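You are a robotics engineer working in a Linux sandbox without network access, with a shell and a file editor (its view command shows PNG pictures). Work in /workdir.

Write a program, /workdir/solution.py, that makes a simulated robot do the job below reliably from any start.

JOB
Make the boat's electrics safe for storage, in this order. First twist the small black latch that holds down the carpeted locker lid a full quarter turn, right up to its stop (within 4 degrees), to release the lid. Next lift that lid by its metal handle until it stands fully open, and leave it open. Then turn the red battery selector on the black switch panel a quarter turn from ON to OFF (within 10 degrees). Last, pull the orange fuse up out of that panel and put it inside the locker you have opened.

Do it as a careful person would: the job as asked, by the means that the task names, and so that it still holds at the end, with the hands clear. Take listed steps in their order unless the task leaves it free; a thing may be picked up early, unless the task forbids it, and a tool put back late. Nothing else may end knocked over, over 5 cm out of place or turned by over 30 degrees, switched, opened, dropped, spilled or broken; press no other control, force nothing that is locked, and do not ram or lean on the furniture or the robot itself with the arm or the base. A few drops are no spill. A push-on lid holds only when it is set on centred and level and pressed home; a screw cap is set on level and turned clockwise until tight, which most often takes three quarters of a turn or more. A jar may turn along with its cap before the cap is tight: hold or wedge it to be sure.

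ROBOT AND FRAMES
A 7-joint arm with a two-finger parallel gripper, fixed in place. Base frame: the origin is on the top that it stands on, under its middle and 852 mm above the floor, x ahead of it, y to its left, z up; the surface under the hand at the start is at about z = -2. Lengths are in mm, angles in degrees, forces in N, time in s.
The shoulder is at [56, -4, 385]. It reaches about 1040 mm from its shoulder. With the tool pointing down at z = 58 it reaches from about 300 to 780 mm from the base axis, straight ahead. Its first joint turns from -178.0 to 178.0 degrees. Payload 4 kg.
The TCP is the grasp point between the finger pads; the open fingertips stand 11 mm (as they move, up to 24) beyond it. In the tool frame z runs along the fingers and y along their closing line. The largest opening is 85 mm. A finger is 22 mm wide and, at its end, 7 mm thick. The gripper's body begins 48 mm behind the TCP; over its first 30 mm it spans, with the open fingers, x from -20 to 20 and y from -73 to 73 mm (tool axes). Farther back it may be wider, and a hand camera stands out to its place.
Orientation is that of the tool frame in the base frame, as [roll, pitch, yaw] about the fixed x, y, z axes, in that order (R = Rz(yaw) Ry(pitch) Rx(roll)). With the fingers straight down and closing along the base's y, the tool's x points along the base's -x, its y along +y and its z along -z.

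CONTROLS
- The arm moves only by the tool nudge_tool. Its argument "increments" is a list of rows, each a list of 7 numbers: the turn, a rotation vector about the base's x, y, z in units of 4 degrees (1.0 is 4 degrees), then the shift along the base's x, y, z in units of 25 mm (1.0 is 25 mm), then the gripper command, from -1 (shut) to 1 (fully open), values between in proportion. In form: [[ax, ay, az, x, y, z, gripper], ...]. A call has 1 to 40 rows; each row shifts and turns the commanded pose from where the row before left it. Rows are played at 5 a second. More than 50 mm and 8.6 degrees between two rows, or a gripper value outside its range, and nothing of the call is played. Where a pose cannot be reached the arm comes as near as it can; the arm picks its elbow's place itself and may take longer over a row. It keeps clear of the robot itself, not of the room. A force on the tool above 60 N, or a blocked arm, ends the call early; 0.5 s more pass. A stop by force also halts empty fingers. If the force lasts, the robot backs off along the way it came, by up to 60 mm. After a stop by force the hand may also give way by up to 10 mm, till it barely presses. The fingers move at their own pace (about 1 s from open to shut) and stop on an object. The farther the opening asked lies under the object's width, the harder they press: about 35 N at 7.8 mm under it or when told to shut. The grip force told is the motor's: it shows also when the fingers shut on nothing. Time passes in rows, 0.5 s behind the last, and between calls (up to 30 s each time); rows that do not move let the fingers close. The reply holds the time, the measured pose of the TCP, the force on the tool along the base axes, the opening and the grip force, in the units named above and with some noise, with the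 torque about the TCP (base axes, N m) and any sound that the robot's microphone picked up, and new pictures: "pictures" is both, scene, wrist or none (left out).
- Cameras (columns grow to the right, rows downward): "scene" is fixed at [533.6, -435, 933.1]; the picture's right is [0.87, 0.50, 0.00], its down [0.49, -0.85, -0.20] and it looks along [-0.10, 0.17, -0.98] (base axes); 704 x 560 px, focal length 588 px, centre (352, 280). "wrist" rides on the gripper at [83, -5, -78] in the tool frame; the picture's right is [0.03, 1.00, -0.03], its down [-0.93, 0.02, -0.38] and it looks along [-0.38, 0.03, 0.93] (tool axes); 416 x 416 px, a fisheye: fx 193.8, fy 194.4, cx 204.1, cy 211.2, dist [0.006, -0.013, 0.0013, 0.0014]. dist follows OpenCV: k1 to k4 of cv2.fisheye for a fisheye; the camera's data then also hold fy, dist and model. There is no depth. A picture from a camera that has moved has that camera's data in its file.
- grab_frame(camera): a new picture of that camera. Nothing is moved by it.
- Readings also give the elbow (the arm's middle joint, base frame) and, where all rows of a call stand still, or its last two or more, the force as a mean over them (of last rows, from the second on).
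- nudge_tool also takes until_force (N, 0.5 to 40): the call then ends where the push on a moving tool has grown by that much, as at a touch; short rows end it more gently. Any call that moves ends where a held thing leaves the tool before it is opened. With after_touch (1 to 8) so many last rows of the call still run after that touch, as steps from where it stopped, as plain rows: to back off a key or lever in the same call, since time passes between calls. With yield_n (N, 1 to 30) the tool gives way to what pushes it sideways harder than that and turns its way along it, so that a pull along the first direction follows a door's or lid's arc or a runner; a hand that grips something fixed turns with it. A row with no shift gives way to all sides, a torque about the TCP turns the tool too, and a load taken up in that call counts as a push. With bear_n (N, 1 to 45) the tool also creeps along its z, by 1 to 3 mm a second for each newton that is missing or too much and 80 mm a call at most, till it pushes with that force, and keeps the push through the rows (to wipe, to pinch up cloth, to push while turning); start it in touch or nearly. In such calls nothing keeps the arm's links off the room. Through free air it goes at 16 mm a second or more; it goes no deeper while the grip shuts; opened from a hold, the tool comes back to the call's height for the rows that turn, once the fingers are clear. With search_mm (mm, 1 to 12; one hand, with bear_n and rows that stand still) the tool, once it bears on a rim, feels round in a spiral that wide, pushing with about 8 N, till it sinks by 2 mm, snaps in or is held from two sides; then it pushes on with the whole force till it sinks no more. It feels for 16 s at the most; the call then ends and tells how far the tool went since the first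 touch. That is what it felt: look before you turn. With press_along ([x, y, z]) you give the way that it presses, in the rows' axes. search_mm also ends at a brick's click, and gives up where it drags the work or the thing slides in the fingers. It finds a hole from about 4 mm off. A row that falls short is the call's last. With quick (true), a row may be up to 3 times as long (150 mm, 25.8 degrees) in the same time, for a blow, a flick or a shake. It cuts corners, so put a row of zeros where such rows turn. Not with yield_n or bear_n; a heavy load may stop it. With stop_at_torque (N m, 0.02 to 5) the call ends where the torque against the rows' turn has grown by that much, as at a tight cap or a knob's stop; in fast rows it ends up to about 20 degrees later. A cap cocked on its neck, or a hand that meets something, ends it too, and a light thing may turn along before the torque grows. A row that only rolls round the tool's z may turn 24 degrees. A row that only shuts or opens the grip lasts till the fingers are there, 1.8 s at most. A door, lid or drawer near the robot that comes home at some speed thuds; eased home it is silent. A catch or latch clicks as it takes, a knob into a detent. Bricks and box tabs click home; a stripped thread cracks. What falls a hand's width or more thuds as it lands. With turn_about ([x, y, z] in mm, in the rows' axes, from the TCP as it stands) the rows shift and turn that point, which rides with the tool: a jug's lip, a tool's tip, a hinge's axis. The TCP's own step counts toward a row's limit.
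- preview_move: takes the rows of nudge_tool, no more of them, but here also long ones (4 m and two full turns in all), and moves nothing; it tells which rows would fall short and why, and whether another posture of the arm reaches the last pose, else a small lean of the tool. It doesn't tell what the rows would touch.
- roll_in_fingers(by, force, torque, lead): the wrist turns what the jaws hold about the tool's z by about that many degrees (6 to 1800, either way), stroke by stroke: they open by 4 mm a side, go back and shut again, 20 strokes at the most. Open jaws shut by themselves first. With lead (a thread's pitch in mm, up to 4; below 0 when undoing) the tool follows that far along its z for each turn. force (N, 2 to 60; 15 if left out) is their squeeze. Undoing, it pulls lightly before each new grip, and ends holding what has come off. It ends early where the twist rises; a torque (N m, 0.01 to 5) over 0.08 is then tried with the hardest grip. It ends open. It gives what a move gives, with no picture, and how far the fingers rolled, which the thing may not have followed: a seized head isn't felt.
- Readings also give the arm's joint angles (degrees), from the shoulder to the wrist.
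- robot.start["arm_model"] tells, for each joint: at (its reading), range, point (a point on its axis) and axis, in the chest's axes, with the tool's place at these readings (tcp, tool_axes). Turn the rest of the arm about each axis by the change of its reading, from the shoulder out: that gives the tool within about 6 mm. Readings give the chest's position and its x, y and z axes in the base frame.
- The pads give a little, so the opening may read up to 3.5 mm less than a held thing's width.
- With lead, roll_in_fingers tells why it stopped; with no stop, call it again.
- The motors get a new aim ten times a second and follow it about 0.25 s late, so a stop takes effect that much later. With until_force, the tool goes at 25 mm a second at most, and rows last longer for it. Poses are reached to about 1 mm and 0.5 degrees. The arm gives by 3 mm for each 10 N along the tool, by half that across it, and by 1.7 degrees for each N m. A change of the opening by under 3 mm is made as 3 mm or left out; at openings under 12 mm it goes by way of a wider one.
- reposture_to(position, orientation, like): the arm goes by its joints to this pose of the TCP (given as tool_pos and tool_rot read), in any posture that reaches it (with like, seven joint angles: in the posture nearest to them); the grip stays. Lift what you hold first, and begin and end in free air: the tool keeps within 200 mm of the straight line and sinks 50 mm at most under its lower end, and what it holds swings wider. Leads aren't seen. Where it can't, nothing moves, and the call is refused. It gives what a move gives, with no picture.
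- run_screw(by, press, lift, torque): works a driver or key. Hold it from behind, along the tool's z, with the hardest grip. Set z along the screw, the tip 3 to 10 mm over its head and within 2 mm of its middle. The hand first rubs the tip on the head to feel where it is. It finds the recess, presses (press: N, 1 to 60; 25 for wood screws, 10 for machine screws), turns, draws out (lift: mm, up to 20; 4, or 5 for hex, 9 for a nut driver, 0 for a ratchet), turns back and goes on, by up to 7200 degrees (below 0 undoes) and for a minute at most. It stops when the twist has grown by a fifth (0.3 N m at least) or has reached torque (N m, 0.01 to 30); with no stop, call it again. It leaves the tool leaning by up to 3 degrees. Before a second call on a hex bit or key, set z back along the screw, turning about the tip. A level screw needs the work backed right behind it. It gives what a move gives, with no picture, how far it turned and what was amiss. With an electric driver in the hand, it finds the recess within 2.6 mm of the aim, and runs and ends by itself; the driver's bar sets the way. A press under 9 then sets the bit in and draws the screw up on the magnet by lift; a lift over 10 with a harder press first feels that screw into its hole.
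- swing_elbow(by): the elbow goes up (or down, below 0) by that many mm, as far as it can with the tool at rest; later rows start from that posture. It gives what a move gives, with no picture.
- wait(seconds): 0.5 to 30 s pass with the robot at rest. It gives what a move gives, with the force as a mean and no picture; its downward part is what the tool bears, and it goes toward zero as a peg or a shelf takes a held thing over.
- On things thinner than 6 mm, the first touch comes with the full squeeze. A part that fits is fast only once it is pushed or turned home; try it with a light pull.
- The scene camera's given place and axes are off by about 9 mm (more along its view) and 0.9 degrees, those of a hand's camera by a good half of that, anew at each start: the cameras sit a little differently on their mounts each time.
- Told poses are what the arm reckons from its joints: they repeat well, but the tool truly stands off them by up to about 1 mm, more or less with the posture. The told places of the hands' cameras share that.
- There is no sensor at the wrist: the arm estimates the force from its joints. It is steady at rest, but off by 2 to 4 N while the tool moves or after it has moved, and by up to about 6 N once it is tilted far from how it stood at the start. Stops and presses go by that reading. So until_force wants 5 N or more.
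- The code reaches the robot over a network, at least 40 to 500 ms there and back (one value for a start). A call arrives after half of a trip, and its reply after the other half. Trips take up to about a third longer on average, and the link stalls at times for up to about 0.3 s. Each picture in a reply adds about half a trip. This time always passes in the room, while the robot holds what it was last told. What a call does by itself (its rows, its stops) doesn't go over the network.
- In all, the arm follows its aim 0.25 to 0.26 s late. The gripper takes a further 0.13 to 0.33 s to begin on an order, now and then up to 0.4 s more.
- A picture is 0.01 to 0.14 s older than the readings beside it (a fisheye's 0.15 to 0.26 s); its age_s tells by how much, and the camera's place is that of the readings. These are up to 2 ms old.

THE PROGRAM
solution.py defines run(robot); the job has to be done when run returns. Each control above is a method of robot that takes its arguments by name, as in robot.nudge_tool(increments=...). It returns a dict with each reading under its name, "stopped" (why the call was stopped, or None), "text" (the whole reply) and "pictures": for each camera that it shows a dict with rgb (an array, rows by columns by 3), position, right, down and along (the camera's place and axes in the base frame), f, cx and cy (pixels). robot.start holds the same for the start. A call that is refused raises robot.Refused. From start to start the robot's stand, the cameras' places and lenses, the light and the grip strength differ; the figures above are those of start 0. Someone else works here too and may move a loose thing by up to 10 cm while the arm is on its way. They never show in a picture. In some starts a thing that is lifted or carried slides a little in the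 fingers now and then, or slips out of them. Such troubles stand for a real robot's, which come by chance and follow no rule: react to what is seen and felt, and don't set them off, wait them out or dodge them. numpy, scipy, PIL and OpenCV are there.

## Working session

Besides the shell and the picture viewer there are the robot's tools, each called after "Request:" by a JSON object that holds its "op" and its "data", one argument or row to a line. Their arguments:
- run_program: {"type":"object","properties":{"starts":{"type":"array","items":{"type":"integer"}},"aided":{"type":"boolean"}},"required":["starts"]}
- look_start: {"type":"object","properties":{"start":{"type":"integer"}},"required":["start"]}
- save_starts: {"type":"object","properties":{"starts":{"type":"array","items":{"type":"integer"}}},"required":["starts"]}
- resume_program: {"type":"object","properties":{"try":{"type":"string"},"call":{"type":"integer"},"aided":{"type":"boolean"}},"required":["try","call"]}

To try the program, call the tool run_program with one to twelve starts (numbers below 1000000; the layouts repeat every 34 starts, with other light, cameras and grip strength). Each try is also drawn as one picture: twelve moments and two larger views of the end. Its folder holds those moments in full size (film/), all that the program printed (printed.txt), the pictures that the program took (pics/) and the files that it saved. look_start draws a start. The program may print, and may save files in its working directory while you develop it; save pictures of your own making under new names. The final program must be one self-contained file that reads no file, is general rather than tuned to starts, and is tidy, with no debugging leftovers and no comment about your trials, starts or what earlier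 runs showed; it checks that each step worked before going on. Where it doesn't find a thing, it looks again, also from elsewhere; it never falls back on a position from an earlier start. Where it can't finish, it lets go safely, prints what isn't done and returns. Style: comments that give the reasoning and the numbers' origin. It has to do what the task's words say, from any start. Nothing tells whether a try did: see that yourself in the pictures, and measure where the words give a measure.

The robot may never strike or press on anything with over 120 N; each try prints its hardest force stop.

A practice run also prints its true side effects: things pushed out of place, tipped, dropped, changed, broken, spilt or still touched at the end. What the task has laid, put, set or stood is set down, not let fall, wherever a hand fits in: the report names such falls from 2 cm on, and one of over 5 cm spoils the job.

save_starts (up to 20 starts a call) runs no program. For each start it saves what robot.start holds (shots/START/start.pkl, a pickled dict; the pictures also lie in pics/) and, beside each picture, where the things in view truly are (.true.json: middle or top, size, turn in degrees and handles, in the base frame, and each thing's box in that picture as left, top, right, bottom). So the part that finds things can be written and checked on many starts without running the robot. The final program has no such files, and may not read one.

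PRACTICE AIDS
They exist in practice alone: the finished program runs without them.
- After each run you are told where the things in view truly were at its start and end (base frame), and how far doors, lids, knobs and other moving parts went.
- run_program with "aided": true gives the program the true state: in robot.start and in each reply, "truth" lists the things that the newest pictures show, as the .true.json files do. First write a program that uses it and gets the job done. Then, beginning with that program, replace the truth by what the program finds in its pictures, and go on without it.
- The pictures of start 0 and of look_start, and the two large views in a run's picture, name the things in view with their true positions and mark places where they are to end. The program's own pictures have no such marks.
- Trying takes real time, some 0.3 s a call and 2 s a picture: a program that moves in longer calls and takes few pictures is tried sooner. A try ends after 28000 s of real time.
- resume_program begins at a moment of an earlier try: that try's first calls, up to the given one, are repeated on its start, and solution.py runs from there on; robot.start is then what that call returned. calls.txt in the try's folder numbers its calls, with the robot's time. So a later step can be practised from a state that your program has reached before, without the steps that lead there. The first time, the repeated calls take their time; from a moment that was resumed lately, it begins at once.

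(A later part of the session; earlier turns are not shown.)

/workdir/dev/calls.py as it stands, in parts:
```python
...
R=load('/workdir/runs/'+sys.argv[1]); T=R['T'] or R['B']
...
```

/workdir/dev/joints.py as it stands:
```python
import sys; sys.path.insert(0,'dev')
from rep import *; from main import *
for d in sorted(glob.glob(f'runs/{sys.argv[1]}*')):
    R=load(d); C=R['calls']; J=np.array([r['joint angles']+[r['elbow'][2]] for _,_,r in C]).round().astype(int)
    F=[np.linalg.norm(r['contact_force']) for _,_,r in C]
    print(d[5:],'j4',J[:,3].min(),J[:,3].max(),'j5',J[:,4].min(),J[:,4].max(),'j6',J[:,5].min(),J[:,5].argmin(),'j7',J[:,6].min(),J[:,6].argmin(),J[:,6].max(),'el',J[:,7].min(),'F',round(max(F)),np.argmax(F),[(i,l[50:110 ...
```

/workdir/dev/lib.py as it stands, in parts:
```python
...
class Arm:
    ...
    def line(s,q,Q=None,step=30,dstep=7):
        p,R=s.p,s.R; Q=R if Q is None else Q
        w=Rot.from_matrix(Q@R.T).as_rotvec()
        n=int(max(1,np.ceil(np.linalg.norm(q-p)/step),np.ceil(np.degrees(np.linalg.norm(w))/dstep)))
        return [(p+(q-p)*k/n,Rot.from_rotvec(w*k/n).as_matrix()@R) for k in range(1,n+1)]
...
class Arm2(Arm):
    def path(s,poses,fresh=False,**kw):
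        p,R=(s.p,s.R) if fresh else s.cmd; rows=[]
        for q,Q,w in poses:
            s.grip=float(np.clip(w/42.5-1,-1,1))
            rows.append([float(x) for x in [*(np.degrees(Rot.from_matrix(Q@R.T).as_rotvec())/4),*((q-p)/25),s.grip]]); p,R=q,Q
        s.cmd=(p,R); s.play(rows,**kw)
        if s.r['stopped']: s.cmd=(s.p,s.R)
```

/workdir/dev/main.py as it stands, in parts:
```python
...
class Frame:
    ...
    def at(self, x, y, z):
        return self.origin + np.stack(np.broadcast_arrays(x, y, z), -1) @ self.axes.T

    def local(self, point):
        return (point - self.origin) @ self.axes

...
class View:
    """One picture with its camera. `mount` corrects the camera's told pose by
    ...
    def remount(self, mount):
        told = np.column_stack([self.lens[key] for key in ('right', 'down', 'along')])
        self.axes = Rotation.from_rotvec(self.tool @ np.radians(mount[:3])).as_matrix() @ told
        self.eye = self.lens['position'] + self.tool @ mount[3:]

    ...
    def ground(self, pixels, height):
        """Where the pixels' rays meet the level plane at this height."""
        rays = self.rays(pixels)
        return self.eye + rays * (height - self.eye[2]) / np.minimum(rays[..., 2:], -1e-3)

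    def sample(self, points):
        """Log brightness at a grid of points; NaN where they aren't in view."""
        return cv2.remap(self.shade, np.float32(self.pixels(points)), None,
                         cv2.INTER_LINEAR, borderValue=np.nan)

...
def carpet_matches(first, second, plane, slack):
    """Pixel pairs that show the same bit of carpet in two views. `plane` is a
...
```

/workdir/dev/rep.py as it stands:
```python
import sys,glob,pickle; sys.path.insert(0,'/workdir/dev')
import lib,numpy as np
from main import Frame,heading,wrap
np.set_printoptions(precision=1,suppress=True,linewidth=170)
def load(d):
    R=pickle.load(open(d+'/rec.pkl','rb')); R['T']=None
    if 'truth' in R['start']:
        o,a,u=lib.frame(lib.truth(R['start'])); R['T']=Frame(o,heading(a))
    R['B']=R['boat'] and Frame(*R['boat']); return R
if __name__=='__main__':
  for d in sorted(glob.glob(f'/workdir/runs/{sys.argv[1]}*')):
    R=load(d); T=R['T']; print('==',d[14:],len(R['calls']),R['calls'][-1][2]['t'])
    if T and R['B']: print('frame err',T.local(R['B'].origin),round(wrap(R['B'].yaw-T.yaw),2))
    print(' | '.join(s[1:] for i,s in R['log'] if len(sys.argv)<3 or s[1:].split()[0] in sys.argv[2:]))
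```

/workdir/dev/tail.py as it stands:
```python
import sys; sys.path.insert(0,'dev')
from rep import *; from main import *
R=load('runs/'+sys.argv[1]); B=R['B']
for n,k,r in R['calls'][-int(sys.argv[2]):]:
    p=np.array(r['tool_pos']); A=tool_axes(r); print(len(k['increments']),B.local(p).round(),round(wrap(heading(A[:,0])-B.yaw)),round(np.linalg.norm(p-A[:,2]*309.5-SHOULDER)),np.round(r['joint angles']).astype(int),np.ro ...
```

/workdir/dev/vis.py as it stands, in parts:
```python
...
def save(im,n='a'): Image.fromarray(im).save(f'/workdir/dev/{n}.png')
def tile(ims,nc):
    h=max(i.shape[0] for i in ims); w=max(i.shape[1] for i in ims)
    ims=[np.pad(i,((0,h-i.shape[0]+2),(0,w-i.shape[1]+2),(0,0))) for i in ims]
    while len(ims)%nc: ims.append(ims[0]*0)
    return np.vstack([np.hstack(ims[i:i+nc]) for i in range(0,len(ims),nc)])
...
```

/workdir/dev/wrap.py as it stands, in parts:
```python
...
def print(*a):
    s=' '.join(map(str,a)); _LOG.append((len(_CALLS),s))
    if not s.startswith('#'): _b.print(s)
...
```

```bash
cd /workdir; python dev/rep.py 020_start11; python dev/rep.py 020_start13; python dev/rep.py 020 cal lid latch sel hook seat locker put; python dev/joints.py 020
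```

```text
== 020_start11 145 230.2
cal [-0.1 -0.1 -0.5  8.5 -1.1 -2. ] 487 499 | lid 0.31 0.75 [ 40.7 179.8  32. ] | latch 0.58 [-79.  230.8   0. ] 0.8 | tw 82 81.7 0.0 -0.18 | tw 85 84.3 0.0 -0.28 | tw 88 87.3 0.0 -0.24 | tw 91 90.2 0.0 -0.59 | tw 94 89.4 3.6 -0.56 | latch 0.67 [-79.8 230.8   0. ] 90.0 | hook [ 93.  104.8] | seat 5 101.0 | seat 6 101.0 | locker 0.66 [ -0.8 109.  -18. ] | sel 0.63 [ 86.1 308.1   0. ] -1.5 | tw 82 82.7 -0.8 0.02 | tw 85 86.0 -0.8 -0.03 | tw 88 88.6 -0.8 -0.04 | tw 91 90.1 0.0 -0.5 | tw 94 90.7 2.1 -0.68 | sel 0.63 [ 85.8 307.9   0. ] 90.8 | fuse 85 [array([105.5, 464.2,  31.9])] | put [105.5 464.2  47.9] -90 False [  1. 353.  73.] | fuse 85 [array([-23.3, 451.8,   2.9])] | fuse 85 [array([-22.2, 450.2,   6. ])] | put [-22.2 450.2  22.9] 292 True [ -45.  109. -110.] | fuse 85 [array([ -44.5,  108.7, -158.5])] | one: latch released, lid open, battery off, fuse in the locker.
== 020_start13 135 214.7
cal [ 0.5 -0.5  0.1 -2.5  5.6  2.9] 465 491 | lid 0.34 0.75 [ 39.  179.8  32. ] | latch 0.61 [-80.8 231.    0. ] 0.0 | tw 82 74.0 6.3 -1.12 | tw 85 76.8 6.3 -1.12 | tw 88 78.9 7.0 -1.07 | tw 91 81.8 7.0 -1.12 | tw 94 83.8 8.1 -1.09 | tw 97 86.7 8.1 -1.21 | tw 100 89.9 8.1 -1.29 | latch 0.72 [-80.5 231.    0. ] 88.5 | tw 88.50000000000001 88.9 0.0 0.24 | tw 91.50000000000001 89.6 0.0 -1.11 | latch 0.71 [-80.  231.2   0. ] 88.5 | hook [ 99.  104.7] | seat 5 100.8 | seat 6 100.8 | locker 0.62 [ -0.5 109.5 -18. ] | sel 0.68 [ 85.5 307.7   0. ] 0.0 | tw 82 81.8 0.0 -0.13 | tw 85 85.1 0.0 -0.08 | tw 88 87.6 0.0 0.02 | tw 91 90.0 0.0 -0.49 | tw 94 89.6 1.8 -1.32 | sel 0.58 [ 85.6 308.2   0. ] 90.0 | fuse 85 [array([105.8, 463.8,  31.3])] | put [105.8 463.8  47.9] -90 True [ -46.  108. -105.] | fuse 85 [array([ -45.7,  109.1, -152.6])] | one: latch released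, lid open, battery off, fuse in the locker.
== 020_start10 115 216.2
cal [-0.3 -0.7 -0.3 -2.   4.1 -0.5] 411 431 | lid 0.38 0.72 [ 40.3 180.8  32. ] | latch 0.61 [-80.5 231.5   0. ] 0.0 | latch 0.69 [-79.8 232.3   0. ] 89.2 | hook [ 94.  105.1] | seat 5 100.5 | seat 6 100.6 | locker 0.54 [ -0.8 109.5 -18. ] | sel 0.66 [ 85.9 308.6   0. ] 0.0 | sel 0.61 [ 86.5 308.5   0. ] 91.5 | put [106.8 465.   47.9] -90 True [ -45.  109. -104.]
== 020_start11 145 230.2
cal [-0.1 -0.1 -0.5  8.5 -1.1 -2. ] 487 499 | lid 0.31 0.75 [ 40.7 179.8  32. ] | latch 0.58 [-79.  230.8   0. ] 0.8 | latch 0.67 [-79.8 230.8   0. ] 90.0 | hook [ 93.  104.8] | seat 5 101.0 | seat 6 101.0 | locker 0.66 [ -0.8 109.  -18. ] | sel 0.63 [ 86.1 308.1   0. ] -1.5 | sel 0.63 [ 85.8 307.9   0. ] 90.8 | put [105.5 464.2  47.9] -90 False [  1. 353.  73.] | put [-22.2 450.2  22.9] 292 True [ -45.  109. -110.]
== 020_start13 135 214.7
cal [ 0.5 -0.5  0.1 -2.5  5.6  2.9] 465 491 | lid 0.34 0.75 [ 39.  179.8  32. ] | latch 0.61 [-80.8 231.    0. ] 0.0 | latch 0.72 [-80.5 231.    0. ] 88.5 | latch 0.71 [-80.  231.2   0. ] 88.5 | hook [ 99.  104.7] | seat 5 100.8 | seat 6 100.8 | locker 0.62 [ -0.5 109.5 -18. ] | sel 0.68 [ 85.5 307.7   0. ] 0.0 | sel 0.58 [ 85.6 308.2   0. ] 90.0 | put [105.8 463.8  47.9] -90 True [ -46.  108. -105.]
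== 020_start14 116 220.4
cal [ 0.5 -0.3 -0.1  0.8  3.1  1.2] 472 492 | lid 0.27 0.73 [ 40.3 179.7  32. ] | latch 0.6 [-79.8 230.7   0. ] 0.0 | latch 0.69 [-80.2 230.5   0. ] 89.3 | hook [ 95. 106.] | seat 5 101.0 | seat 6 100.9 | locker 0.58 [ -0.2 109.5 -18. ] | sel 0.63 [ 85.3 307.5   0. ] -0.8 | sel 0.59 [ 85.2 307.7   0. ] 90.8 | put [105.  463.6  47.9] -90 True [ -46.  110. -105.]
== 020_start15 115 213.2
cal [ 0.2 -0.3  0.1 -2.8  0.7  1.4] 410 430 | lid 0.28 0.66 [ 40.  180.2  32. ] | latch 0.57 [-80.8 231.    0. ] 1.5 | latch 0.63 [-79.2 231.2   0. ] 89.2 | hook [ 97.  105.6] | seat 5 100.7 | seat 6 100.7 | locker 0.36 [  0.2 110.3 -18. ] | sel 0.64 [ 86.2 308.3   0. ] -0.8 | sel 0.57 [ 86.7 308.5   0. ] 90.7 | put [106.8 464.6  47.9] -90 True [-45. 110. -95.]
== 020_start16 115 235.0
cal [ 0.  -0.6  0.  -1.4 -5.4  7.2] 371 380 | lid 0.21 0.67 [ 40.3 179.5  32. ] | latch 0.64 [-79.2 230.8   0. ] 0.8 | latch 0.65 [-79.7 231.3   0. ] 89.3 | hook [ 96.  105.6] | seat 5 100.9 | seat 6 101.0 | locker 0.42 [  0.7 108.5 -18. ] | sel 0.61 [ 86.8 306.7   0. ] -2.2 | sel 0.62 [ 87.  307.8   0. ] 89.3 | put [107.6 463.1  47.9] -90 True [ -45.  108. -104.]
== 020_start17 116 197.6
cal [-0.3 -0.3 -0.2  2.4  1.8  2.1] 385 403 | lid 0.27 0.62 [ 40.  180.3  32. ] | latch 0.59 [-81.2 232.    0. ] 0.8 | latch 0.68 [-80.2 232.    0. ] 89.2 | hook [ 90.  104.8] | seat 5 100.6 | seat 6 100.6 | locker 0.44 [ -0.5 109.5 -18. ] | sel 0.62 [ 85.4 308.2   0. ] 0.0 | sel 0.61 [ 85.7 308.8   0. ] 90.0 | put [106.2 464.3  47.9] -90 True [ -46.  109. -104.]
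== 020_start18 116 214.7
cal [-0.2  0.1  0.  -2.2  2.3  3.9] 410 424 | lid 0.31 0.65 [ 39.2 180.2  32. ] | latch 0.59 [-80.2 230.    0. ] 0.8 | latch 0.66 [-80.  231.7   0. ] 89.2 | hook [ 91.  104.7] | seat 5 100.6 | seat 6 100.6 | locker 0.45 [ -0.5 109.8 -18. ] | sel 0.64 [ 85.2 308.8   0. ] 0.0 | sel 0.59 [ 86.  308.7   0. ] 90.8 | put [106.  465.3  47.9] -90 True [ -46.  109. -104.]
== 020_start19 116 195.3
cal [-0.8 -0.3  0.3 -0.9  2.1  1.8] 396 408 | lid 0.31 0.68 [ 39.  179.8  32. ] | latch 0.62 [-80.5 231.3   0. ] 0.0 | latch 0.68 [-79.8 231.8   0. ] 89.2 | hook [ 95. 106.] | seat 5 100.8 | seat 6 100.8 | locker 0.5 [ -0.5 109.5 -18. ] | sel 0.63 [ 85.6 308.1   0. ] 0.0 | sel 0.58 [ 86.1 308.2   0. ] 90.7 | put [106.4 464.1  47.9] -90 True [ -45.  108. -104.]
== 020_start4 129 236.6
cal [-0.8  0.6 -1.  -0.  -4.1 -2.1] 255 526 | cal [-0.6  0.4 -0.9  0.4 -3.2 -2.1] 412 600 | lid 0.34 0.82 [ 39.8 180.   32. ] | latch 0.51 [-79.5 233.8   0. ] 2.2 | latch 0.65 [-77.3 233.5   0. ] 90.0 | hook [ 95.  105.6] | seat 5 101.1 | seat 6 101.1 | locker 0.63 [  0.8 107.  -18. ] | sel 0.63 [ 87.9 311.3   0. ] 0.8 | sel 0.6 [ 88.2 311.    0. ] 91.5 | put [106.7 466.8  47.9] -90 True [ -45.  106. -103.]
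== 020_start6 116 192.6
cal [ 0.4 -0.3  0.3 -1.7  2.9 -0.9] 368 394 | lid 0.31 0.67 [ 39.  180.7  32. ] | latch 0.59 [-80.8 231.    0. ] 1.5 | latch 0.7 [-79.2 231.7   0. ] 89.3 | hook [100.  104.5] | seat 5 100.3 | seat 6 100.3 | locker 0.4 [ -1.5 109.7 -18. ] | sel 0.63 [ 86.3 308.6   0. ] 0.0 | sel 0.59 [ 86.6 309.    0. ] 90.8 | put [107.  464.9  47.9] -90 True [ -46.  109. -104.]
== 020_start8 116 192.9
cal [ 0.5 -0.  -0.2 -3.   0.6  0.9] 496 516 | lid 0.26 0.78 [ 40.7 180.   32. ] | latch 0.62 [-79.7 230.7   0. ] 0.0 | latch 0.65 [-79.5 231.5   0. ] 90.0 | hook [ 90.  105.3] | seat 5 100.8 | seat 6 100.8 | locker 0.61 [  0.5 109.  -18. ] | sel 0.62 [ 85.8 308.1   0. ] 0.0 | sel 0.68 [ 86.  308.6   0. ] 90.0 | put [106.  464.1  47.9] -90 True [ -45.  109. -104.]
020_start10 j4 12 129 j5 -14 74 j6 -59 48 j7 -99 9 70 el 351 F 5 35 []
020_start11 j4 14 134 j5 -23 63 j6 -56 48 j7 -101 9 68 el 364 F 5 34 []
020_start13 j4 8 136 j5 -12 90 j6 -70 66 j7 -119 108 71 el 371 F 6 39 []
020_start14 j4 14 126 j5 -50 23 j6 -59 48 j7 -90 12 88 el 394 F 7 73 [(74, "w 1 (row 1: the arm can't take that pose from this posture; ")]
020_start15 j4 10 133 j5 -17 79 j6 -63 48 j7 -97 9 72 el 379 F 5 50 [(38, "w 1 (row 1: the arm can't take that pose from this posture; ")]
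020_start16 j4 10 131 j5 -13 78 j6 -63 48 j7 -101 9 69 el 363 F 6 49 []
020_start17 j4 13 121 j5 -41 24 j6 -53 48 j7 -96 9 82 el 360 F 6 73 []
020_start18 j4 15 122 j5 -36 35 j6 -54 48 j7 -98 9 76 el 363 F 6 37 []
020_start19 j4 11 128 j5 -37 37 j6 -58 48 j7 -93 12 77 el 387 F 5 37 []
020_start4 j4 14 126 j5 -42 32 j6 -58 61 j7 -98 25 78 el 399 F 6 82 []
020_start6 j4 9 139 j5 -46 31 j6 -68 48 j7 -80 12 88 el 427 F 6 34 []
020_start8 j4 14 121 j5 -29 38 j6 -51 48 j7 -101 10 75 el 352 F 5 73 []
```

View /workdir/runs/020_start11/film.png

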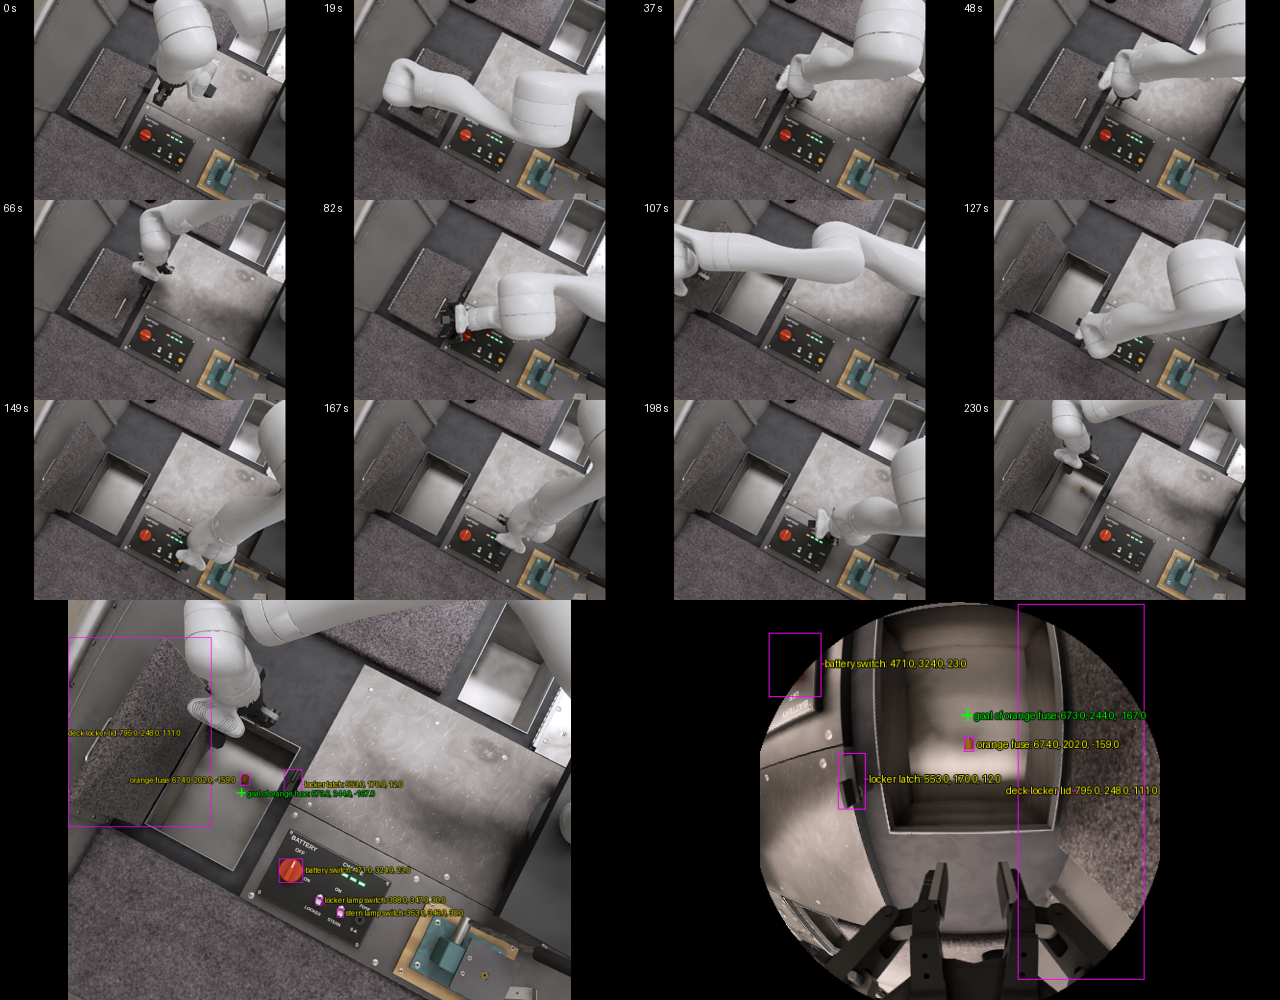

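```bash
cd /workdir; cat dev/calls.py; python dev/calls.py 020_start13 latch 0 36 2>&1 | cut -c1-200
```

```text
import sys; sys.path.insert(0,'/workdir/dev')
from rep import *
R=load('/workdir/runs/'+sys.argv[1]); T=R['T'] or R['B']
i0=[i for i,s in R['log'] if s.startswith('#'+sys.argv[2])][0]
for i in range(i0+int(sys.argv[3]),min(len(R['calls']),i0+int(sys.argv[4]))):
    n,k,r=R['calls'][i]; f=lib.truth(r).get('orange fuse') if 'truth' in r else None
    print(i,len(k['increments']),T.local(np.array(r['tool_pos'])),np.array(r['contact_force'])@T.axes,r['gripper_width'],r['grasp_force'],f and (T.local(np.array(f['centre'])).round().tolist(),f['tilt']),(r['stopped'] or '')[:75])
28 1 [-80.  298.7  70.3] [ 1.2 -0.5 -1.2] 30.3 0.1 None 
29 2 [-80.3 231.4  69.1] [-0.5  1.3 -2.5] 30.3 0.1 None 
30 1 [-81.1 230.7  62.6] [ 1.9 -1.5  0.5] 30.3 0.1 None 
31 6 [-80.7 230.6  36.8] [ 0.2 -3.1  1.3] 30.3 0.0 None 
32 1 [-79.9 230.9  36.7] [ 4.6 -1.1 -0.1] 6.1 48.8 None 
33 21 [-80.4 230.5  36.8] [1.4 0.8 0.4] 8.5 48.6 None 
34 1 [-80.5 230.4  36.8] [1.8 0.1 1.9] 8.5 48.9 None 
35 1 [-80.6 230.3  36.8] [-0.2 -1.3  0.1] 8.8 48.3 None 
36 1 [-80.6 230.3  36.8] [ 2.2  0.3 -1.3] 8.8 48.5 None 
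37 1 [-80.7 230.3  36.8] [-0.6 -0.3  0.5] 9.2 48.9 None 
38 1 [-80.6 230.2  36.8] [ 2.4 -3.  -0.2] 9.2 48.9 None 
39 1 [-80.6 230.2  36.8] [ 4.3 -3.4 -1.3] 9.2 48.3 None 
40 1 [-80.3 230.7  37.2] [ 1.1 -0.8  0.4] 24.8 0.0 None 
41 2 [-80.6 230.4  85.6] [ 0.1 -1.8 -2.3] 24.8 0.1 None 
42 2 [-148.2  231.5   85.2] [ 1.6 -1.2 -1.5] 24.8 0.1 None 
43 1 [-147.4  230.5   69. ] [ 0.6 -1.1  0.1] 24.8 0.0 None 
44 1 [-147.3  230.6   69.1] [ 0.3 -1.2  0. ] 24.8 0.0 None 
45 13 [-80.1 299.3  69.4] [ 0.6 -2.5 -0.4] 24.8 0.1 None 
46 1 [-79.9 298.5  70.5] [ 1.2 -0.7 -0.1] 24.8 0.0 None 
47 1 [-80.1 298.8  70.3] [ 1.1 -0.5 -0.1] 24.8 0.0 None 
48 1 [-80.  298.7  70.4] [ 1.1 -0.6 -0.1] 29.6 0.1 None 
49 13 [-81.2 230.8  69.6] [-0.9 -0.1 -0.2] 29.6 0.1 None 
50 1 [-79.9 231.8  61.8] [ 0.2  0.8 -1.1] 29.6 0.1 None 
51 5 [-80.2 230.8  37.8] [-0.4 -1.   0.2] 29.6 0.0 None 
52 1 [-80.6 230.2  37.7] [-1.5 -3.5  0.3] 6.1 47.9 None 
53 1 [-80.6 230.2  37.7] [-2.  -2.7  0.5] 6.1 48.3 None 
54 1 [-80.6 230.3  37.7] [-0.4 -0.3 -0.5] 6.1 48.4 None 
55 1 [-80.4 230.3  37.7] [ 0.4 -1.3  0.8] 24.8 0.1 None 
56 2 [-80.6 231.3  85. ] [ 0.9 -1.5 -1.1] 24.8 0.0 None 
57 1 [-80.7 230.7  89.6] [-0.8 -0.2 -1. ] 24.8 0.1 None 
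58 2 [-148.1  231.1   89.4] [ 2.4 -0.5 -1.2] 24.8 0.0 None 
59 1 [-148.1  231.2   90.6] [ 1.2  0.8 -1.4] 24.8 0.1 None 
60 1 [-148.1  231.2   90.4] [ 1.2  0.8 -1.6] 24.8 0.1 None 
61 13 [-79.8 298.4  90.1] [ 1.8 -3.3 -1.7] 24.8 0.1 None 
62 1 [-79.8 298.7  89.9] [-0.4 -1.1 -2.7] 24.8 0.0 None 
63 1 [-79.9 298.5  90. ] [-0.4 -1.1 -2.6] 24.8 0.0 None 
```

```bash
cd /workdir; python dev/rep.py 0[12] tw 2>&1 | cut -c1-330 | tail -50; python dev/tail.py 020_start15 22 | cut -c1-200
```

```text
Traceback (most recent call last):
  File "/workdir/dev/rep.py", line 12, in <module>
    R=load(d); T=R['T']; print('==',d[14:],len(R['calls']),R['calls'][-1][2]['t'])
  File "/workdir/dev/rep.py", line 6, in load
    R=pickle.load(open(d+'/rec.pkl','rb')); R['T']=None
                  ~~~~^^^^^^^^^^^^^^^^^^^
FileNotFoundError: [Errno 2] No such file or directory: '/workdir/runs/010_start0/rec.pkl'
1 [107. 465.  74.] -90 358 [-14  45 -12 124  36  15 -78] [347. -76. 683.] []
13 [-20. 444.  74.] 0 306 [-43  46 -24 133  79  17 -10] [ 277. -210.  678.] []
1 [-20. 445.  74.] 0 305 [-43  46 -24 133  79  17 -10] [ 276. -210.  678.] []
1 [-20. 445.  74.] 0 305 [-43  46 -24 133  79  17 -10] [ 276. -210.  678.] []
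9 [  5. 170.  72.] 0 576 [-54  67 -43  77  50  56  43] [ 279. -318.  552.] []
1 [  5. 170.  66.] 0 575 [-54  68 -43  77  51  55  42] [ 282. -318.  549.] []
1 [  5. 170.  66.] 0 575 [-54  68 -43  77  51  55  42] [ 282. -318.  549.] []
3 [-44. 110.  66.] 0 624 [-57  72 -44  64  48  61  55] [ 270. -340.  518.] []
6 [ -45.  108. -113.] 0 653 [-54  90 -38  54  53  50  56] [ 305. -342.  389.] []
1 [ -45.  110. -113.] 0 653 [-54  90 -38  54  53  50  56] [ 304. -343.  390.] []
28 [ -45.  109. -126.] 0 657 [-53  91 -38  53  53  50  56] [ 306. -341.  379.] ["stopped in row 9: the force on the tool changed by as much as was asked; the commanded pose now lies on the row's line,
22 [ -45.  109. -126.] 0 657 [-53  91 -38  53  53  50  56] [ 307. -341.  379.] ["stopped in row 3: the force on the tool changed by as much as was asked; the commanded pose now lies on the row's line,
1 [ -45.  109. -126.] 0 657 [-53  91 -38  53  53  50  56] [ 307. -341.  379.] []
1 [ -45.  109. -126.] 0 657 [-53  91 -38  53  53  50  56] [ 307. -341.  379.] []
4 [-45. 110. -95.] 0 647 [-54  88 -38  56  52  51  55] [ 302. -343.  406.] []
7 [-46. 110.  84.] 0 624 [-57  70 -43  64  46  62  56] [ 270. -333.  533.] []
3 [-127.  155.   84.] 0 572 [-68  66 -43  78  49  56  57] [ 196. -356.  563.] []
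1 [-127.  155.   84.] 0 573 [-68  66 -43  78  49  56  57] [ 198. -356.  563.] []
1 [-127.  155.   84.] 0 573 [-68  66 -43  78  49  56  57] [ 198. -355.  563.] []
2 [-128.  110.   84.] 0 619 [-65  70 -43  65  47  62  62] [ 220. -359.  535.] []
1 [-128.  109.   85.] 0 618 [-65  70 -44  65  47  62  63] [ 218. -360.  536.] []
1 [-128.  109.   85.] 0 618 [-65  70 -44  65  47  62  63] [ 218. -360.  536.] []
```

```bash
cd /workdir; cat > dev/t20.py <<'E'
import sys,os; sys.path.insert(0,'/workdir/dev')
from rep import *
for d in sorted(glob.glob(f'/workdir/runs/{sys.argv[1]}*')):
    if not os.path.exists(d+'/rec.pkl'): continue
    try: R=load(d)
    except Exception as e: continue
    out=[]
    for i,s in R['log']:
        if s.startswith('#tw 82'):
            r=R['calls'][i-1][2]; r0=R['calls'][i-2][2]
            out.append((r0['gripper_width'],r['gripper_width'],r0['wrist_torque'][2],r['wrist_torque'][2],r['grasp_force']))
    h=[i for i,s in R['log'] if s.startswith('#hook')]
    F=[round(float(np.linalg.norm(R['calls'][j][2]['contact_force'])),1) for j in range(h[0]-3,h[0])] if h else None
    if out: print(d[14:],out,F)
E
python dev/t20.py '0[12]'; python dev/calls.py 020_start15 fuse 0 30 | cut -c1-150
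```

```text
012_start5 [(5.9, 5.9, 0.11, -0.16, 54.1), (10.8, 10.8, 0.06, 0.14, 53.5)] [1.4, 5.0, 1.4]
013_start1 [(5.9, 5.9, -0.06, -0.31, 38.0), (11.5, 10.8, 0.5, -0.18, 37.7)] [2.7, 3.6, 3.5]
013_start12 [(5.9, 5.9, 0.13, -0.09, 58.3), (10.9, 10.9, -0.02, 0.12, 59.4)] [1.6, 1.3, 0.8]
013_start2 [(5.9, 5.9, 0.14, 0.1, 80.4), (10.8, 10.8, -0.15, 0.01, 80.8)] [2.6, 2.2, 2.7]
013_start20 [(6.1, 6.1, -0.15, 0.54, 73.5), (10.7, 10.7, 0.08, -0.02, 73.3)] [3.6, 6.4, 3.4]
013_start3 [(6.1, 6.1, 0.2, 0.12, 94.1), (11.2, 10.8, 0.66, 0.16, 94.2)] [3.3, 5.2, 2.6]
013_start7 [(5.9, 5.9, 0.09, -0.95, 76.2), (11.2, 10.9, 1.05, 0.1, 76.7)] [1.7, 4.8, 3.2]
014_start1 [(5.9, 5.9, -0.14, -0.11, 37.9), (11.2, 10.8, 0.11, -0.11, 37.8)] [1.6, 2.4, 2.6]
014_start3 [(6.1, 6.1, 0.23, 0.34, 94.3), (10.8, 10.8, 0.15, 0.32, 94.6)] [3.7, 4.4, 2.7]
014_start7 [(5.9, 5.9, -0.21, -0.91, 76.0), (10.9, 10.9, -0.07, 0.08, 76.7)] [2.5, 4.8, 1.8]
020_start10 [(6.0, 6.0, 0.09, -0.14, 37.3), (10.8, 10.8, -0.02, 0.0, 38.2)] [1.8, 2.3, 0.8]
020_start11 [(5.9, 5.9, -0.11, -0.18, 21.2), (11.1, 10.8, 0.25, 0.02, 20.6)] [2.2, 4.9, 1.5]
020_start13 [(6.1, 8.5, -0.14, -1.12, 48.6), (10.9, 10.9, 0.17, -0.13, 48.7)] [1.1, 3.6, 1.7]
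020_start14 [(6.0, 6.0, 0.11, -0.06, 38.1), (11.2, 10.8, 0.21, 0.25, 39.2)] [3.1, 4.2, 4.6]
020_start15 [(6.0, 6.0, -0.07, -0.18, 44.0), (11.2, 10.8, 0.32, 0.15, 44.9)] [0.7, 4.5, 1.5]
020_start16 [(6.1, 6.1, 0.03, -0.13, 28.4), (11.5, 10.9, 0.31, -0.04, 29.2)] [6.1, 5.6, 2.0]
020_start17 [(6.0, 6.0, -0.09, 0.08, 76.4), (10.8, 10.8, 0.07, 0.17, 76.8)] [3.6, 2.5, 1.9]
020_start18 [(6.1, 6.1, -0.02, -0.09, 56.5), (10.7, 10.7, 0.54, 0.27, 57.2)] [1.3, 2.7, 1.0]
020_start19 [(5.9, 5.9, 0.04, -0.03, 77.5), (10.9, 10.9, 0.08, 0.1, 78.0)] [1.7, 3.7, 2.1]
020_start4 [(6.1, 6.1, -0.21, -0.37, 34.2), (10.8, 10.8, 0.09, -0.1, 34.7)] [2.3, 2.9, 1.7]
020_start6 [(6.0, 6.0, -0.15, 0.03, 87.0), (10.8, 10.8, -0.1, -0.04, 87.5)] [3.1, 2.1, 4.0]
020_start8 [(6.0, 6.0, 0.13, -0.13, 59.0), (10.8, 10.8, 0.06, 0.24, 59.3)] [3.6, 3.4, 1.9]
84 1 [ 22.  465.   84.8] [-0.5  1.4 -0.5] 35.6 0.1 None 
85 13 [107.8 464.2  84.8] [-1.4  0.6 -0.7] 35.6 0.1 None 
86 1 [106.2 465.   85.3] [-0.9  0.2 -0.3] 35.6 0.0 None 
87 1 [106.6 464.3  85.3] [-1.1  0.6 -0.2] 35.6 0.0 None 
88 1 [106.6 464.5  77.3] [-0.   0.3 -0.3] 35.6 0.1 None 
89 10 [106.7 464.9  47.9] [-0.4  0.6  0.8] 35.6 0.1 None 
90 1 [106.4 464.8  48.1] [-1.2  0.5  1. ] 15.9 45.0 None 
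91 9 [106.7 464.8  73.7] [-0.8  0.6  0.4] 15.6 45.5 None 
92 1 [106.6 464.9  73.4] [-0.8  0.6  0.3] 15.6 44.9 None 
93 1 [106.7 464.8  73.5] [-0.9  0.7  0.2] 15.6 44.6 None 
94 13 [-19.5 444.2  73.7] [-0.8  1.   0.8] 15.6 45.0 None 
95 1 [-20.4 445.4  73.7] [-0.6  1.   0.9] 15.6 45.2 None 
96 1 [-20.3 445.5  73.7] [-0.5  1.   0.9] 15.6 44.8 None 
97 9 [  4.7 170.3  72.3] [-1.2  1.2 -0.1] 15.6 45.3 None 
98 1 [  5.4 169.9  66. ] [-0.3  0.6  0.1] 15.6 44.6 None 
99 1 [  5.4 169.9  65.9] [-0.4  0.6  0.1] 15.6 44.8 None 
100 3 [-44.4 110.4  66.2] [-0.1 -0.   0.1] 15.6 44.9 None 
101 6 [ -44.8  108.5 -112.9] [-0.5  0.5  1.5] 15.6 44.8 None 
102 1 [ -45.1  109.5 -113. ] [-0.2  0.6  1. ] 15.6 44.3 None 
103 28 [ -45.   108.9 -125.6] [-0.1  1.4  1.7] 15.6 44.8 None stopped in row 9: the force on the tool changed by as much as was asked; th
104 22 [ -45.   109.4 -125.6] [0.2 0.8 1.1] 15.6 44.6 None stopped in row 3: the force on the tool changed by as much as was asked; th
105 1 [ -44.8  109.4 -125.6] [0.2 0.9 1.2] 15.6 45.2 None 
106 1 [ -44.8  109.4 -125.6] [0.2 0.9 1. ] 36.0 0.1 None 
107 4 [-44.9 110.  -95.2] [-1.1  1.  -0.6] 36.0 0.0 None 
108 7 [-45.6 110.   84.4] [-0.5  0.6 -0.8] 36.0 0.0 None 
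109 3 [-127.3  154.9   84.4] [-0.6  1.   0.3] 36.0 0.1 None 
110 1 [-127.4  155.    84.3] [-0.3  1.1  0.5] 36.0 0.0 None 
111 1 [-127.4  155.    84.3] [-0.3  1.   0.5] 36.0 0.0 None 
112 2 [-128.   110.4   84.3] [-0.6  1.5  0.6] 36.0 0.1 None 
113 1 [-128.2  109.2   85.1] [-0.1  1.5  0.9] 36.0 0.0 None 
```

```bash
cd /workdir; cat dev/vis.py; cat > dev/t21.py <<'E'
import sys,os; sys.path.insert(0,'/workdir/dev')
from rep import *
import main as M
from vis import *
R=load('/workdir/runs/'+sys.argv[1]); B=R['B']
pics=[(i,c[2]) for i,c in enumerate(R['calls']) if c[2].get('pictures') and 'wrist' in c[2]['pictures']]
for i,r in pics[:9]:
    p=r['pictures']['wrist']; print(i,B.local(np.array(r['tool_pos'])),B.local(np.array(R['calls'][i-1][2]['tool_pos'])),p.get('age_s'),r['tool_rot'],R['calls'][i-1][2]['tool_rot'],np.array(r['joint angles']))
print({k:v for k,v in p.items() if k!='rgb'})
save(tile([r['pictures']['wrist']['rgb'] for i,r in pics[1:9]],4))
for s in (1,5):
    V=[M.View(r,'wrist',R['mount']) for i,r in pics[s:s+4]]
    x,y=np.meshgrid(np.arange(-165,166),np.arange(-15,240)); plane=B.at(x,y,M.LID_TOP)
    for i,a in enumerate(V):
        for j,b in enumerate(V[:i]):
            p=M.carpet_matches(a,b,plane,10)
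            if len(p):
                g=(a.ground(p[:,0],plane[0,0,2])-b.ground(p[:,1],plane[0,0,2]))@B.axes
                print(s,i,j,len(p),np.median(g,0)[:2],g.std(0)[:2])
E
python dev/t21.py 020_start4
```

```text
import numpy as np, cv2, pickle, json
from PIL import Image
import sys; sys.path.insert(0,'/workdir/dev')
from lib import *
def project(c,P):
    d=np.asarray(P,float)-c['position']; x,y,z=d@c['right'],d@c['down'],d@c['along']
    if c.get('model')=='fisheye':
        r=np.hypot(x,y)+1e-9; t=np.arctan2(r,z); k=c['dist']; s=t*(1+k[0]*t**2+k[1]*t**4+k[2]*t**6+k[3]*t**8)/r
    else: s=1/z
    return np.stack([c['cx']+c['f']*x*s,c['cy']+c.get('fy',c['f'])*y*s],-1)
def ray(c,px):
    px=np.asarray(px,float)
    x=(px[...,0]-c['cx'])/c['f']; y=(px[...,1]-c['cy'])/c.get('fy',c['f']); z=np.ones_like(x)
    if c.get('model')=='fisheye':
        td=np.hypot(x,y)+1e-9; t=td.copy(); k=c['dist']
        for _ in range(8): t=td/(1+k[0]*t**2+k[1]*t**4+k[2]*t**6+k[3]*t**8)
        x,y,z=x/td*np.sin(t),y/td*np.sin(t),np.cos(t)
    d=x[...,None]*c['right']+y[...,None]*c['down']+z[...,None]*c['along']
    return d/np.linalg.norm(d,axis=-1,keepdims=True)
def ortho(c,F,ar,ur,z,res=0.25,grid=10):
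    o,a,u=F
    U,A=np.meshgrid(np.arange(ur[0],ur[1],res),np.arange(ar[0],ar[1],res))
    P=o+A[...,None]*a+U[...,None]*u+UP*z
    px=project(c,P).astype(np.float32)
    im=cv2.remap(c['rgb'],px[...,0],px[...,1],cv2.INTER_CUBIC)
    if grid:
        for g in range(int(np.ceil(ur[0]/grid))*grid,int(ur[1]),grid):
            x=int(round((g-ur[0])/res)); cv2.putText(im,str(g),(x-10,10),0,0.35,(255,255,0))
            for h in range(int(np.ceil(ar[0]/grid))*grid,int(ar[1]),grid):
                y=int(round((h-ar[0])/res)); cv2.circle(im,(x,y),1,(0,255,255),-1); cv2.putText(im,str(h),(0,y+3),0,0.35,(255,255,0))
    return im
def save(im,n='a'): Image.fromarray(im).save(f'/workdir/dev/{n}.png')
def tile(ims,nc):
    h=max(i.shape[0] for i in ims); w=max(i.shape[1] for i in ims)
    ims=[np.pad(i,((0,h-i.shape[0]+2),(0,w-i.shape[1]+2),(0,0))) for i in ims]
    while len(ims)%nc: ims.append(ims[0]*0)
    return np.vstack([np.hstack(ims[i:i+nc]) for i in range(0,len(ims),nc)])
def true0(s):
    T={}
    for c in ('wrist','scene'):
        for t in json.load(open(f'/workdir/shots/{s}/pics/000_{c}.true.json'))['things']: T[t['name']]=t
    return T
2 [ 19.9 389.  146. ] [ 19.5 388.9 145.5] 0.26 [-179.9, 0.0, 130.7] [-179.8, 0.1, 130.7] [ 81.   36.   -0.8 111.7   0.8  32.4  48.3]
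5 [-23.6 131.7 106.2] [-23.6 131.7 105.7] 0.235 [179.9, 0.3, 131.3] [179.9, 0.3, 131.3] [62.1 58.9 -1.7 66.6  2.2 54.5 67. ]
8 [-133.   130.6  106. ] [-133.   130.8  105.6] 0.232 [179.9, 0.3, 131.4] [179.9, 0.3, 131.4] [52.1 55.5 -1.6 75.   2.1 49.4 77. ]
11 [ 42.5 151.3 106.1] [ 42.5 151.3 106.1] 0.246 [179.9, -0.2, -48.4] [179.9, -0.2, -48.4] [ 86.9  65.   41.5  64.6 -41.5  64.6 -93.9]
15 [ -1.  173.8 135.7] [ -1.2 173.7 135.8] 0.229 [-179.8, 0.1, 41.6] [-179.8, 0.1, 41.5] [ 77.2  53.9  21.3  74.8 -21.2  55.2 -10.2]
18 [ -3.  131.6 125.5] [ -3.2 131.3 125.7] 0.258 [179.7, 0.0, 131.7] [179.7, 0.0, 131.7] [64.3 58.1 -0.7 64.3  0.9 57.4 66.6]
21 [-113.8  130.1  126. ] [-113.7  129.9  125.9] 0.245 [-179.6, 0.2, 131.3] [-179.6, 0.2, 131.2] [54.4 54.5 -0.4 72.7  0.5 53.3 76.4]
24 [ 63.  151.1 126. ] [ 63.2 151.2 126. ] 0.236 [-179.9, -0.2, -48.5] [-179.9, -0.2, -48.5] [ 88.1  64.3  42.   61.6 -40.6  67.4 -97. ]
28 [ 19.6 173.  155.8] [ 19.5 172.9 155.8] 0.243 [179.9, 0.1, 41.7] [179.9, 0.1, 41.7] [ 79.1  53.5  22.2  71.4 -20.7  59.1 -12.8]
{'position': array([343.9, 603. , 240.6]), 'right': array([ 0.7, -0.7, -0.1]), 'down': array([-0.6, -0.7,  0.4]), 'along': array([-0.3, -0.2, -0.9]), 'f': 184.4, 'cx': 205.9, 'cy': 205.4, 'fy': 184.9, 'dist': array([ 0., -0., -0.,  0.]), 'model': 'fisheye', 'age_s': 0.243}
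1 1 0 46 [0.6 0.6] [0.3 0.2]
1 2 0 54 [0.4 1.2] [3.3 1.9]
1 2 1 110 [0.4 0.4] [1.1 1.2]
1 3 0 93 [1.  1.8] [1.8 1.2]
1 3 1 111 [0.6 0.8] [1.2 0.7]
1 3 2 117 [0.6 0.4] [1.  1.6]
5 1 0 70 [0.2 0.6] [0.4 0.3]
5 2 0 77 [-0.4  0.6] [3.8 1.6]
5 2 1 131 [-0.2 -0. ] [2.1 1.5]
5 3 0 94 [0.6 1. ] [1.6 1.3]
5 3 1 131 [0.4 0.4] [1.5 0.8]
5 3 2 134 [0.6 0.4] [1.4 2. ]
```

View /workdir/dev/a.png

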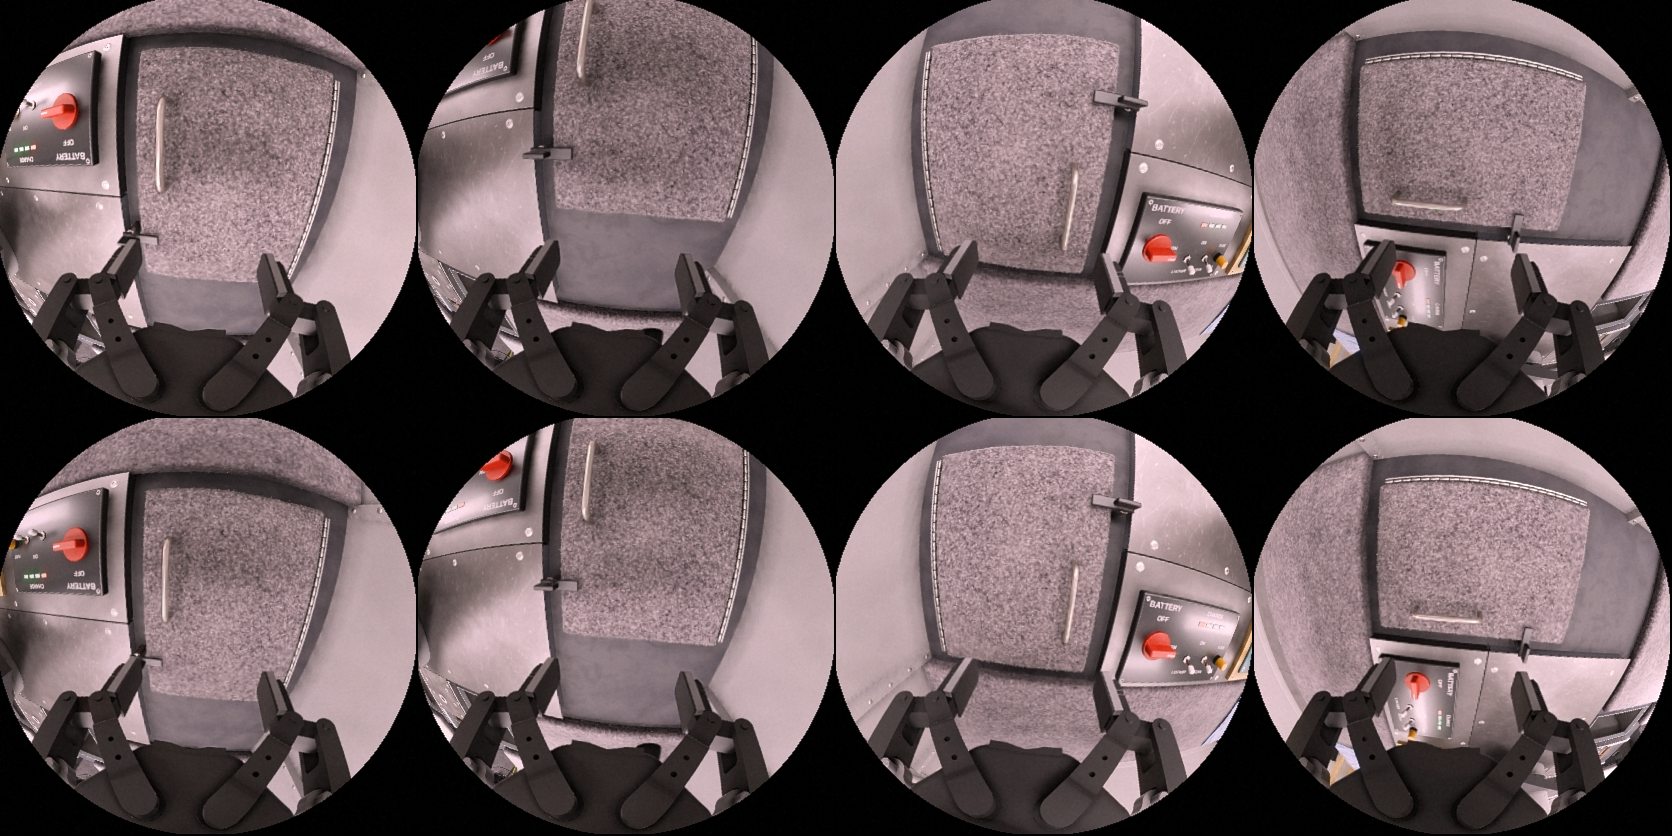

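```bash
cd /workdir; cat > dev/t22.py <<'E'
import sys,os; sys.path.insert(0,'/workdir/dev')
from rep import *
import main as M
from scipy.optimize import least_squares
np.set_printoptions(precision=2,suppress=True,linewidth=190)
for d in sorted(sum([glob.glob(f'/workdir/runs/{a}*') for a in sys.argv[1:]],[])):
    R=load(d); B=R['B']
    pics=[c[2] for i,c in enumerate(R['calls']) if c[2].get('pictures') and 'wrist' in c[2]['pictures']]
    V=[M.View(r,'wrist',R['mount']) for r in pics[1:5]]
    L=V[0].lens; f0=V[0].focal.copy(); c0=V[0].centre.copy(); d0=np.array(L['dist'])
    x,y=np.meshgrid(np.arange(-165,166),np.arange(-15,240)); plane=B.at(x,y,M.LID_TOP)
    ms=[(a,b,M.carpet_matches(a,b,plane,10)) for i,a in enumerate(V) for b in V[:i]]
    print(d[14:],f0,c0,d0*1000)
    def gaps(v):
        for w in V:
            w.remount([*v[:5],0]); w.focal=f0*(1+v[6]/100); w.lens['dist']=d0+[v[7]/100,0,0,0]; w.centre=c0+v[8:10]
        return np.vstack([a.ground(p[:,0],v[5])-b.ground(p[:,1],v[5]) for a,b,p in ms])[:,:2]
    for free in ([],[6],[6,7],[6,7,8,9]):
        idx=[0,1,2,3,4,5]+free
        def full(u): v=np.zeros(10); v[idx]=u; return v
        s=least_squares(lambda u:np.r_[gaps(full(u)).ravel()/.5,u[:3]/.5,u[3:5]/5],np.r_[R['mount'][:5],plane[0,0,2],np.zeros(len(free))],loss='soft_l1')
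        g=np.linalg.norm(gaps(full(s.x)),axis=1); print('   ',full(s.x),round(np.median(g),2),(g<1).sum(),len(g))
E
python dev/t22.py 020_start4 020_start6 020_start13
```

```text
020_start13 [181.  181.5] [210.7 204.6] [20.5 -9.2  5.1  2. ]
    [ 0.46 -0.53  0.1  -2.5   5.52  3.15  0.    0.    0.    0.  ] 0.3 443 472
    [ 0.46 -0.51  0.1  -2.41  5.5   2.8   0.17  0.    0.    0.  ] 0.31 443 472
    [ 0.47 -0.46  0.11 -2.61  5.57  2.78  0.07  0.17  0.    0.  ] 0.31 443 472
    [ 0.6  -0.5   0.15 -2.55  5.47  2.74  0.11  0.15 -0.5   0.06] 0.32 443 472
020_start4 [184.4 184.9] [205.9 205.4] [28.6 -6.7 -3.1  1.5]
    [-0.7   0.6  -0.93  0.1  -3.81 -1.7   0.    0.    0.    0.  ] 1.0 265 531
    [-0.61  0.27 -0.86 -1.34 -3.54  4.75 -3.03  0.    0.    0.  ] 0.99 267 531
    [-0.41  1.   -0.77 -4.14 -2.77  4.28 -4.1   2.08  0.    0.  ] 0.83 322 531
    [ 1.16  1.12 -0.34 -3.59 -3.97  4.3  -4.06  2.06 -5.94 -1.41] 0.78 320 531
020_start6 [193.1 193.7] [216.4 211.6] [-16.9 -12.5   2.4   1.7]
    [ 0.39 -0.26  0.3  -1.96  2.87 -0.71  0.    0.    0.    0.  ] 0.32 392 424
    [ 0.35 -0.07  0.29 -1.4   2.89 -2.99  1.12  0.    0.    0.  ] 0.3 392 424
    [ 0.33 -0.19  0.26 -0.66  2.86 -3.35  1.66 -0.55  0.    0.  ] 0.26 394 424
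    [-0.19  0.03  0.07 -0.54  3.07 -2.04  1.24 -0.84  2.12 -1.31] 0.2 393 424
```

```bash
cd /workdir; cat > dev/t23.py <<'E'
import sys,os; sys.path.insert(0,'/workdir/dev')
from rep import *
import main as M, cv2
from vis import save,tile
from scipy.optimize import least_squares
np.set_printoptions(precision=2,suppress=True,linewidth=190)
R=load('/workdir/runs/'+sys.argv[1]); B=R['B']
pics=[c[2] for i,c in enumerate(R['calls']) if c[2].get('pictures') and 'wrist' in c[2]['pictures']]
V=[M.View(r,'wrist',R['mount']) for r in pics[5:9]]
x,y=np.meshgrid(np.arange(-165,166),np.arange(-15,240)); plane=B.at(x,y,M.LID_TOP)
ims=[]
for i,a in enumerate(V):
    for j,b in enumerate(V[:i]):
        p=M.carpet_matches(a,b,plane,10)
        A=B.local(a.ground(p[:,0],plane[0,0,2])); C=B.local(b.ground(p[:,1],plane[0,0,2]))
        im=np.uint8(np.clip(np.nan_to_num(np.exp(np.dstack([a.sample(plane),b.sample(plane),b.sample(plane)]))),0,255)); im=cv2.resize(im,None,fx=1.5,fy=1.5)
        for u,v in zip(A,C):
            s=(u[:2]+[165,15])*1.5; e=s+(v-u)[:2]*10
            cv2.line(im,tuple(s.astype(int)),tuple(e.astype(int)),(255,255,0),1); cv2.circle(im,tuple(s.astype(int)),2,(0,0,255),-1)
        cv2.putText(im,f'{i}-{j}',(5,20),0,.7,(0,255,0),2); ims.append(im)
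save(tile(ims,3))
E
python dev/t23.py 020_start4
```

```text
(no output)
```

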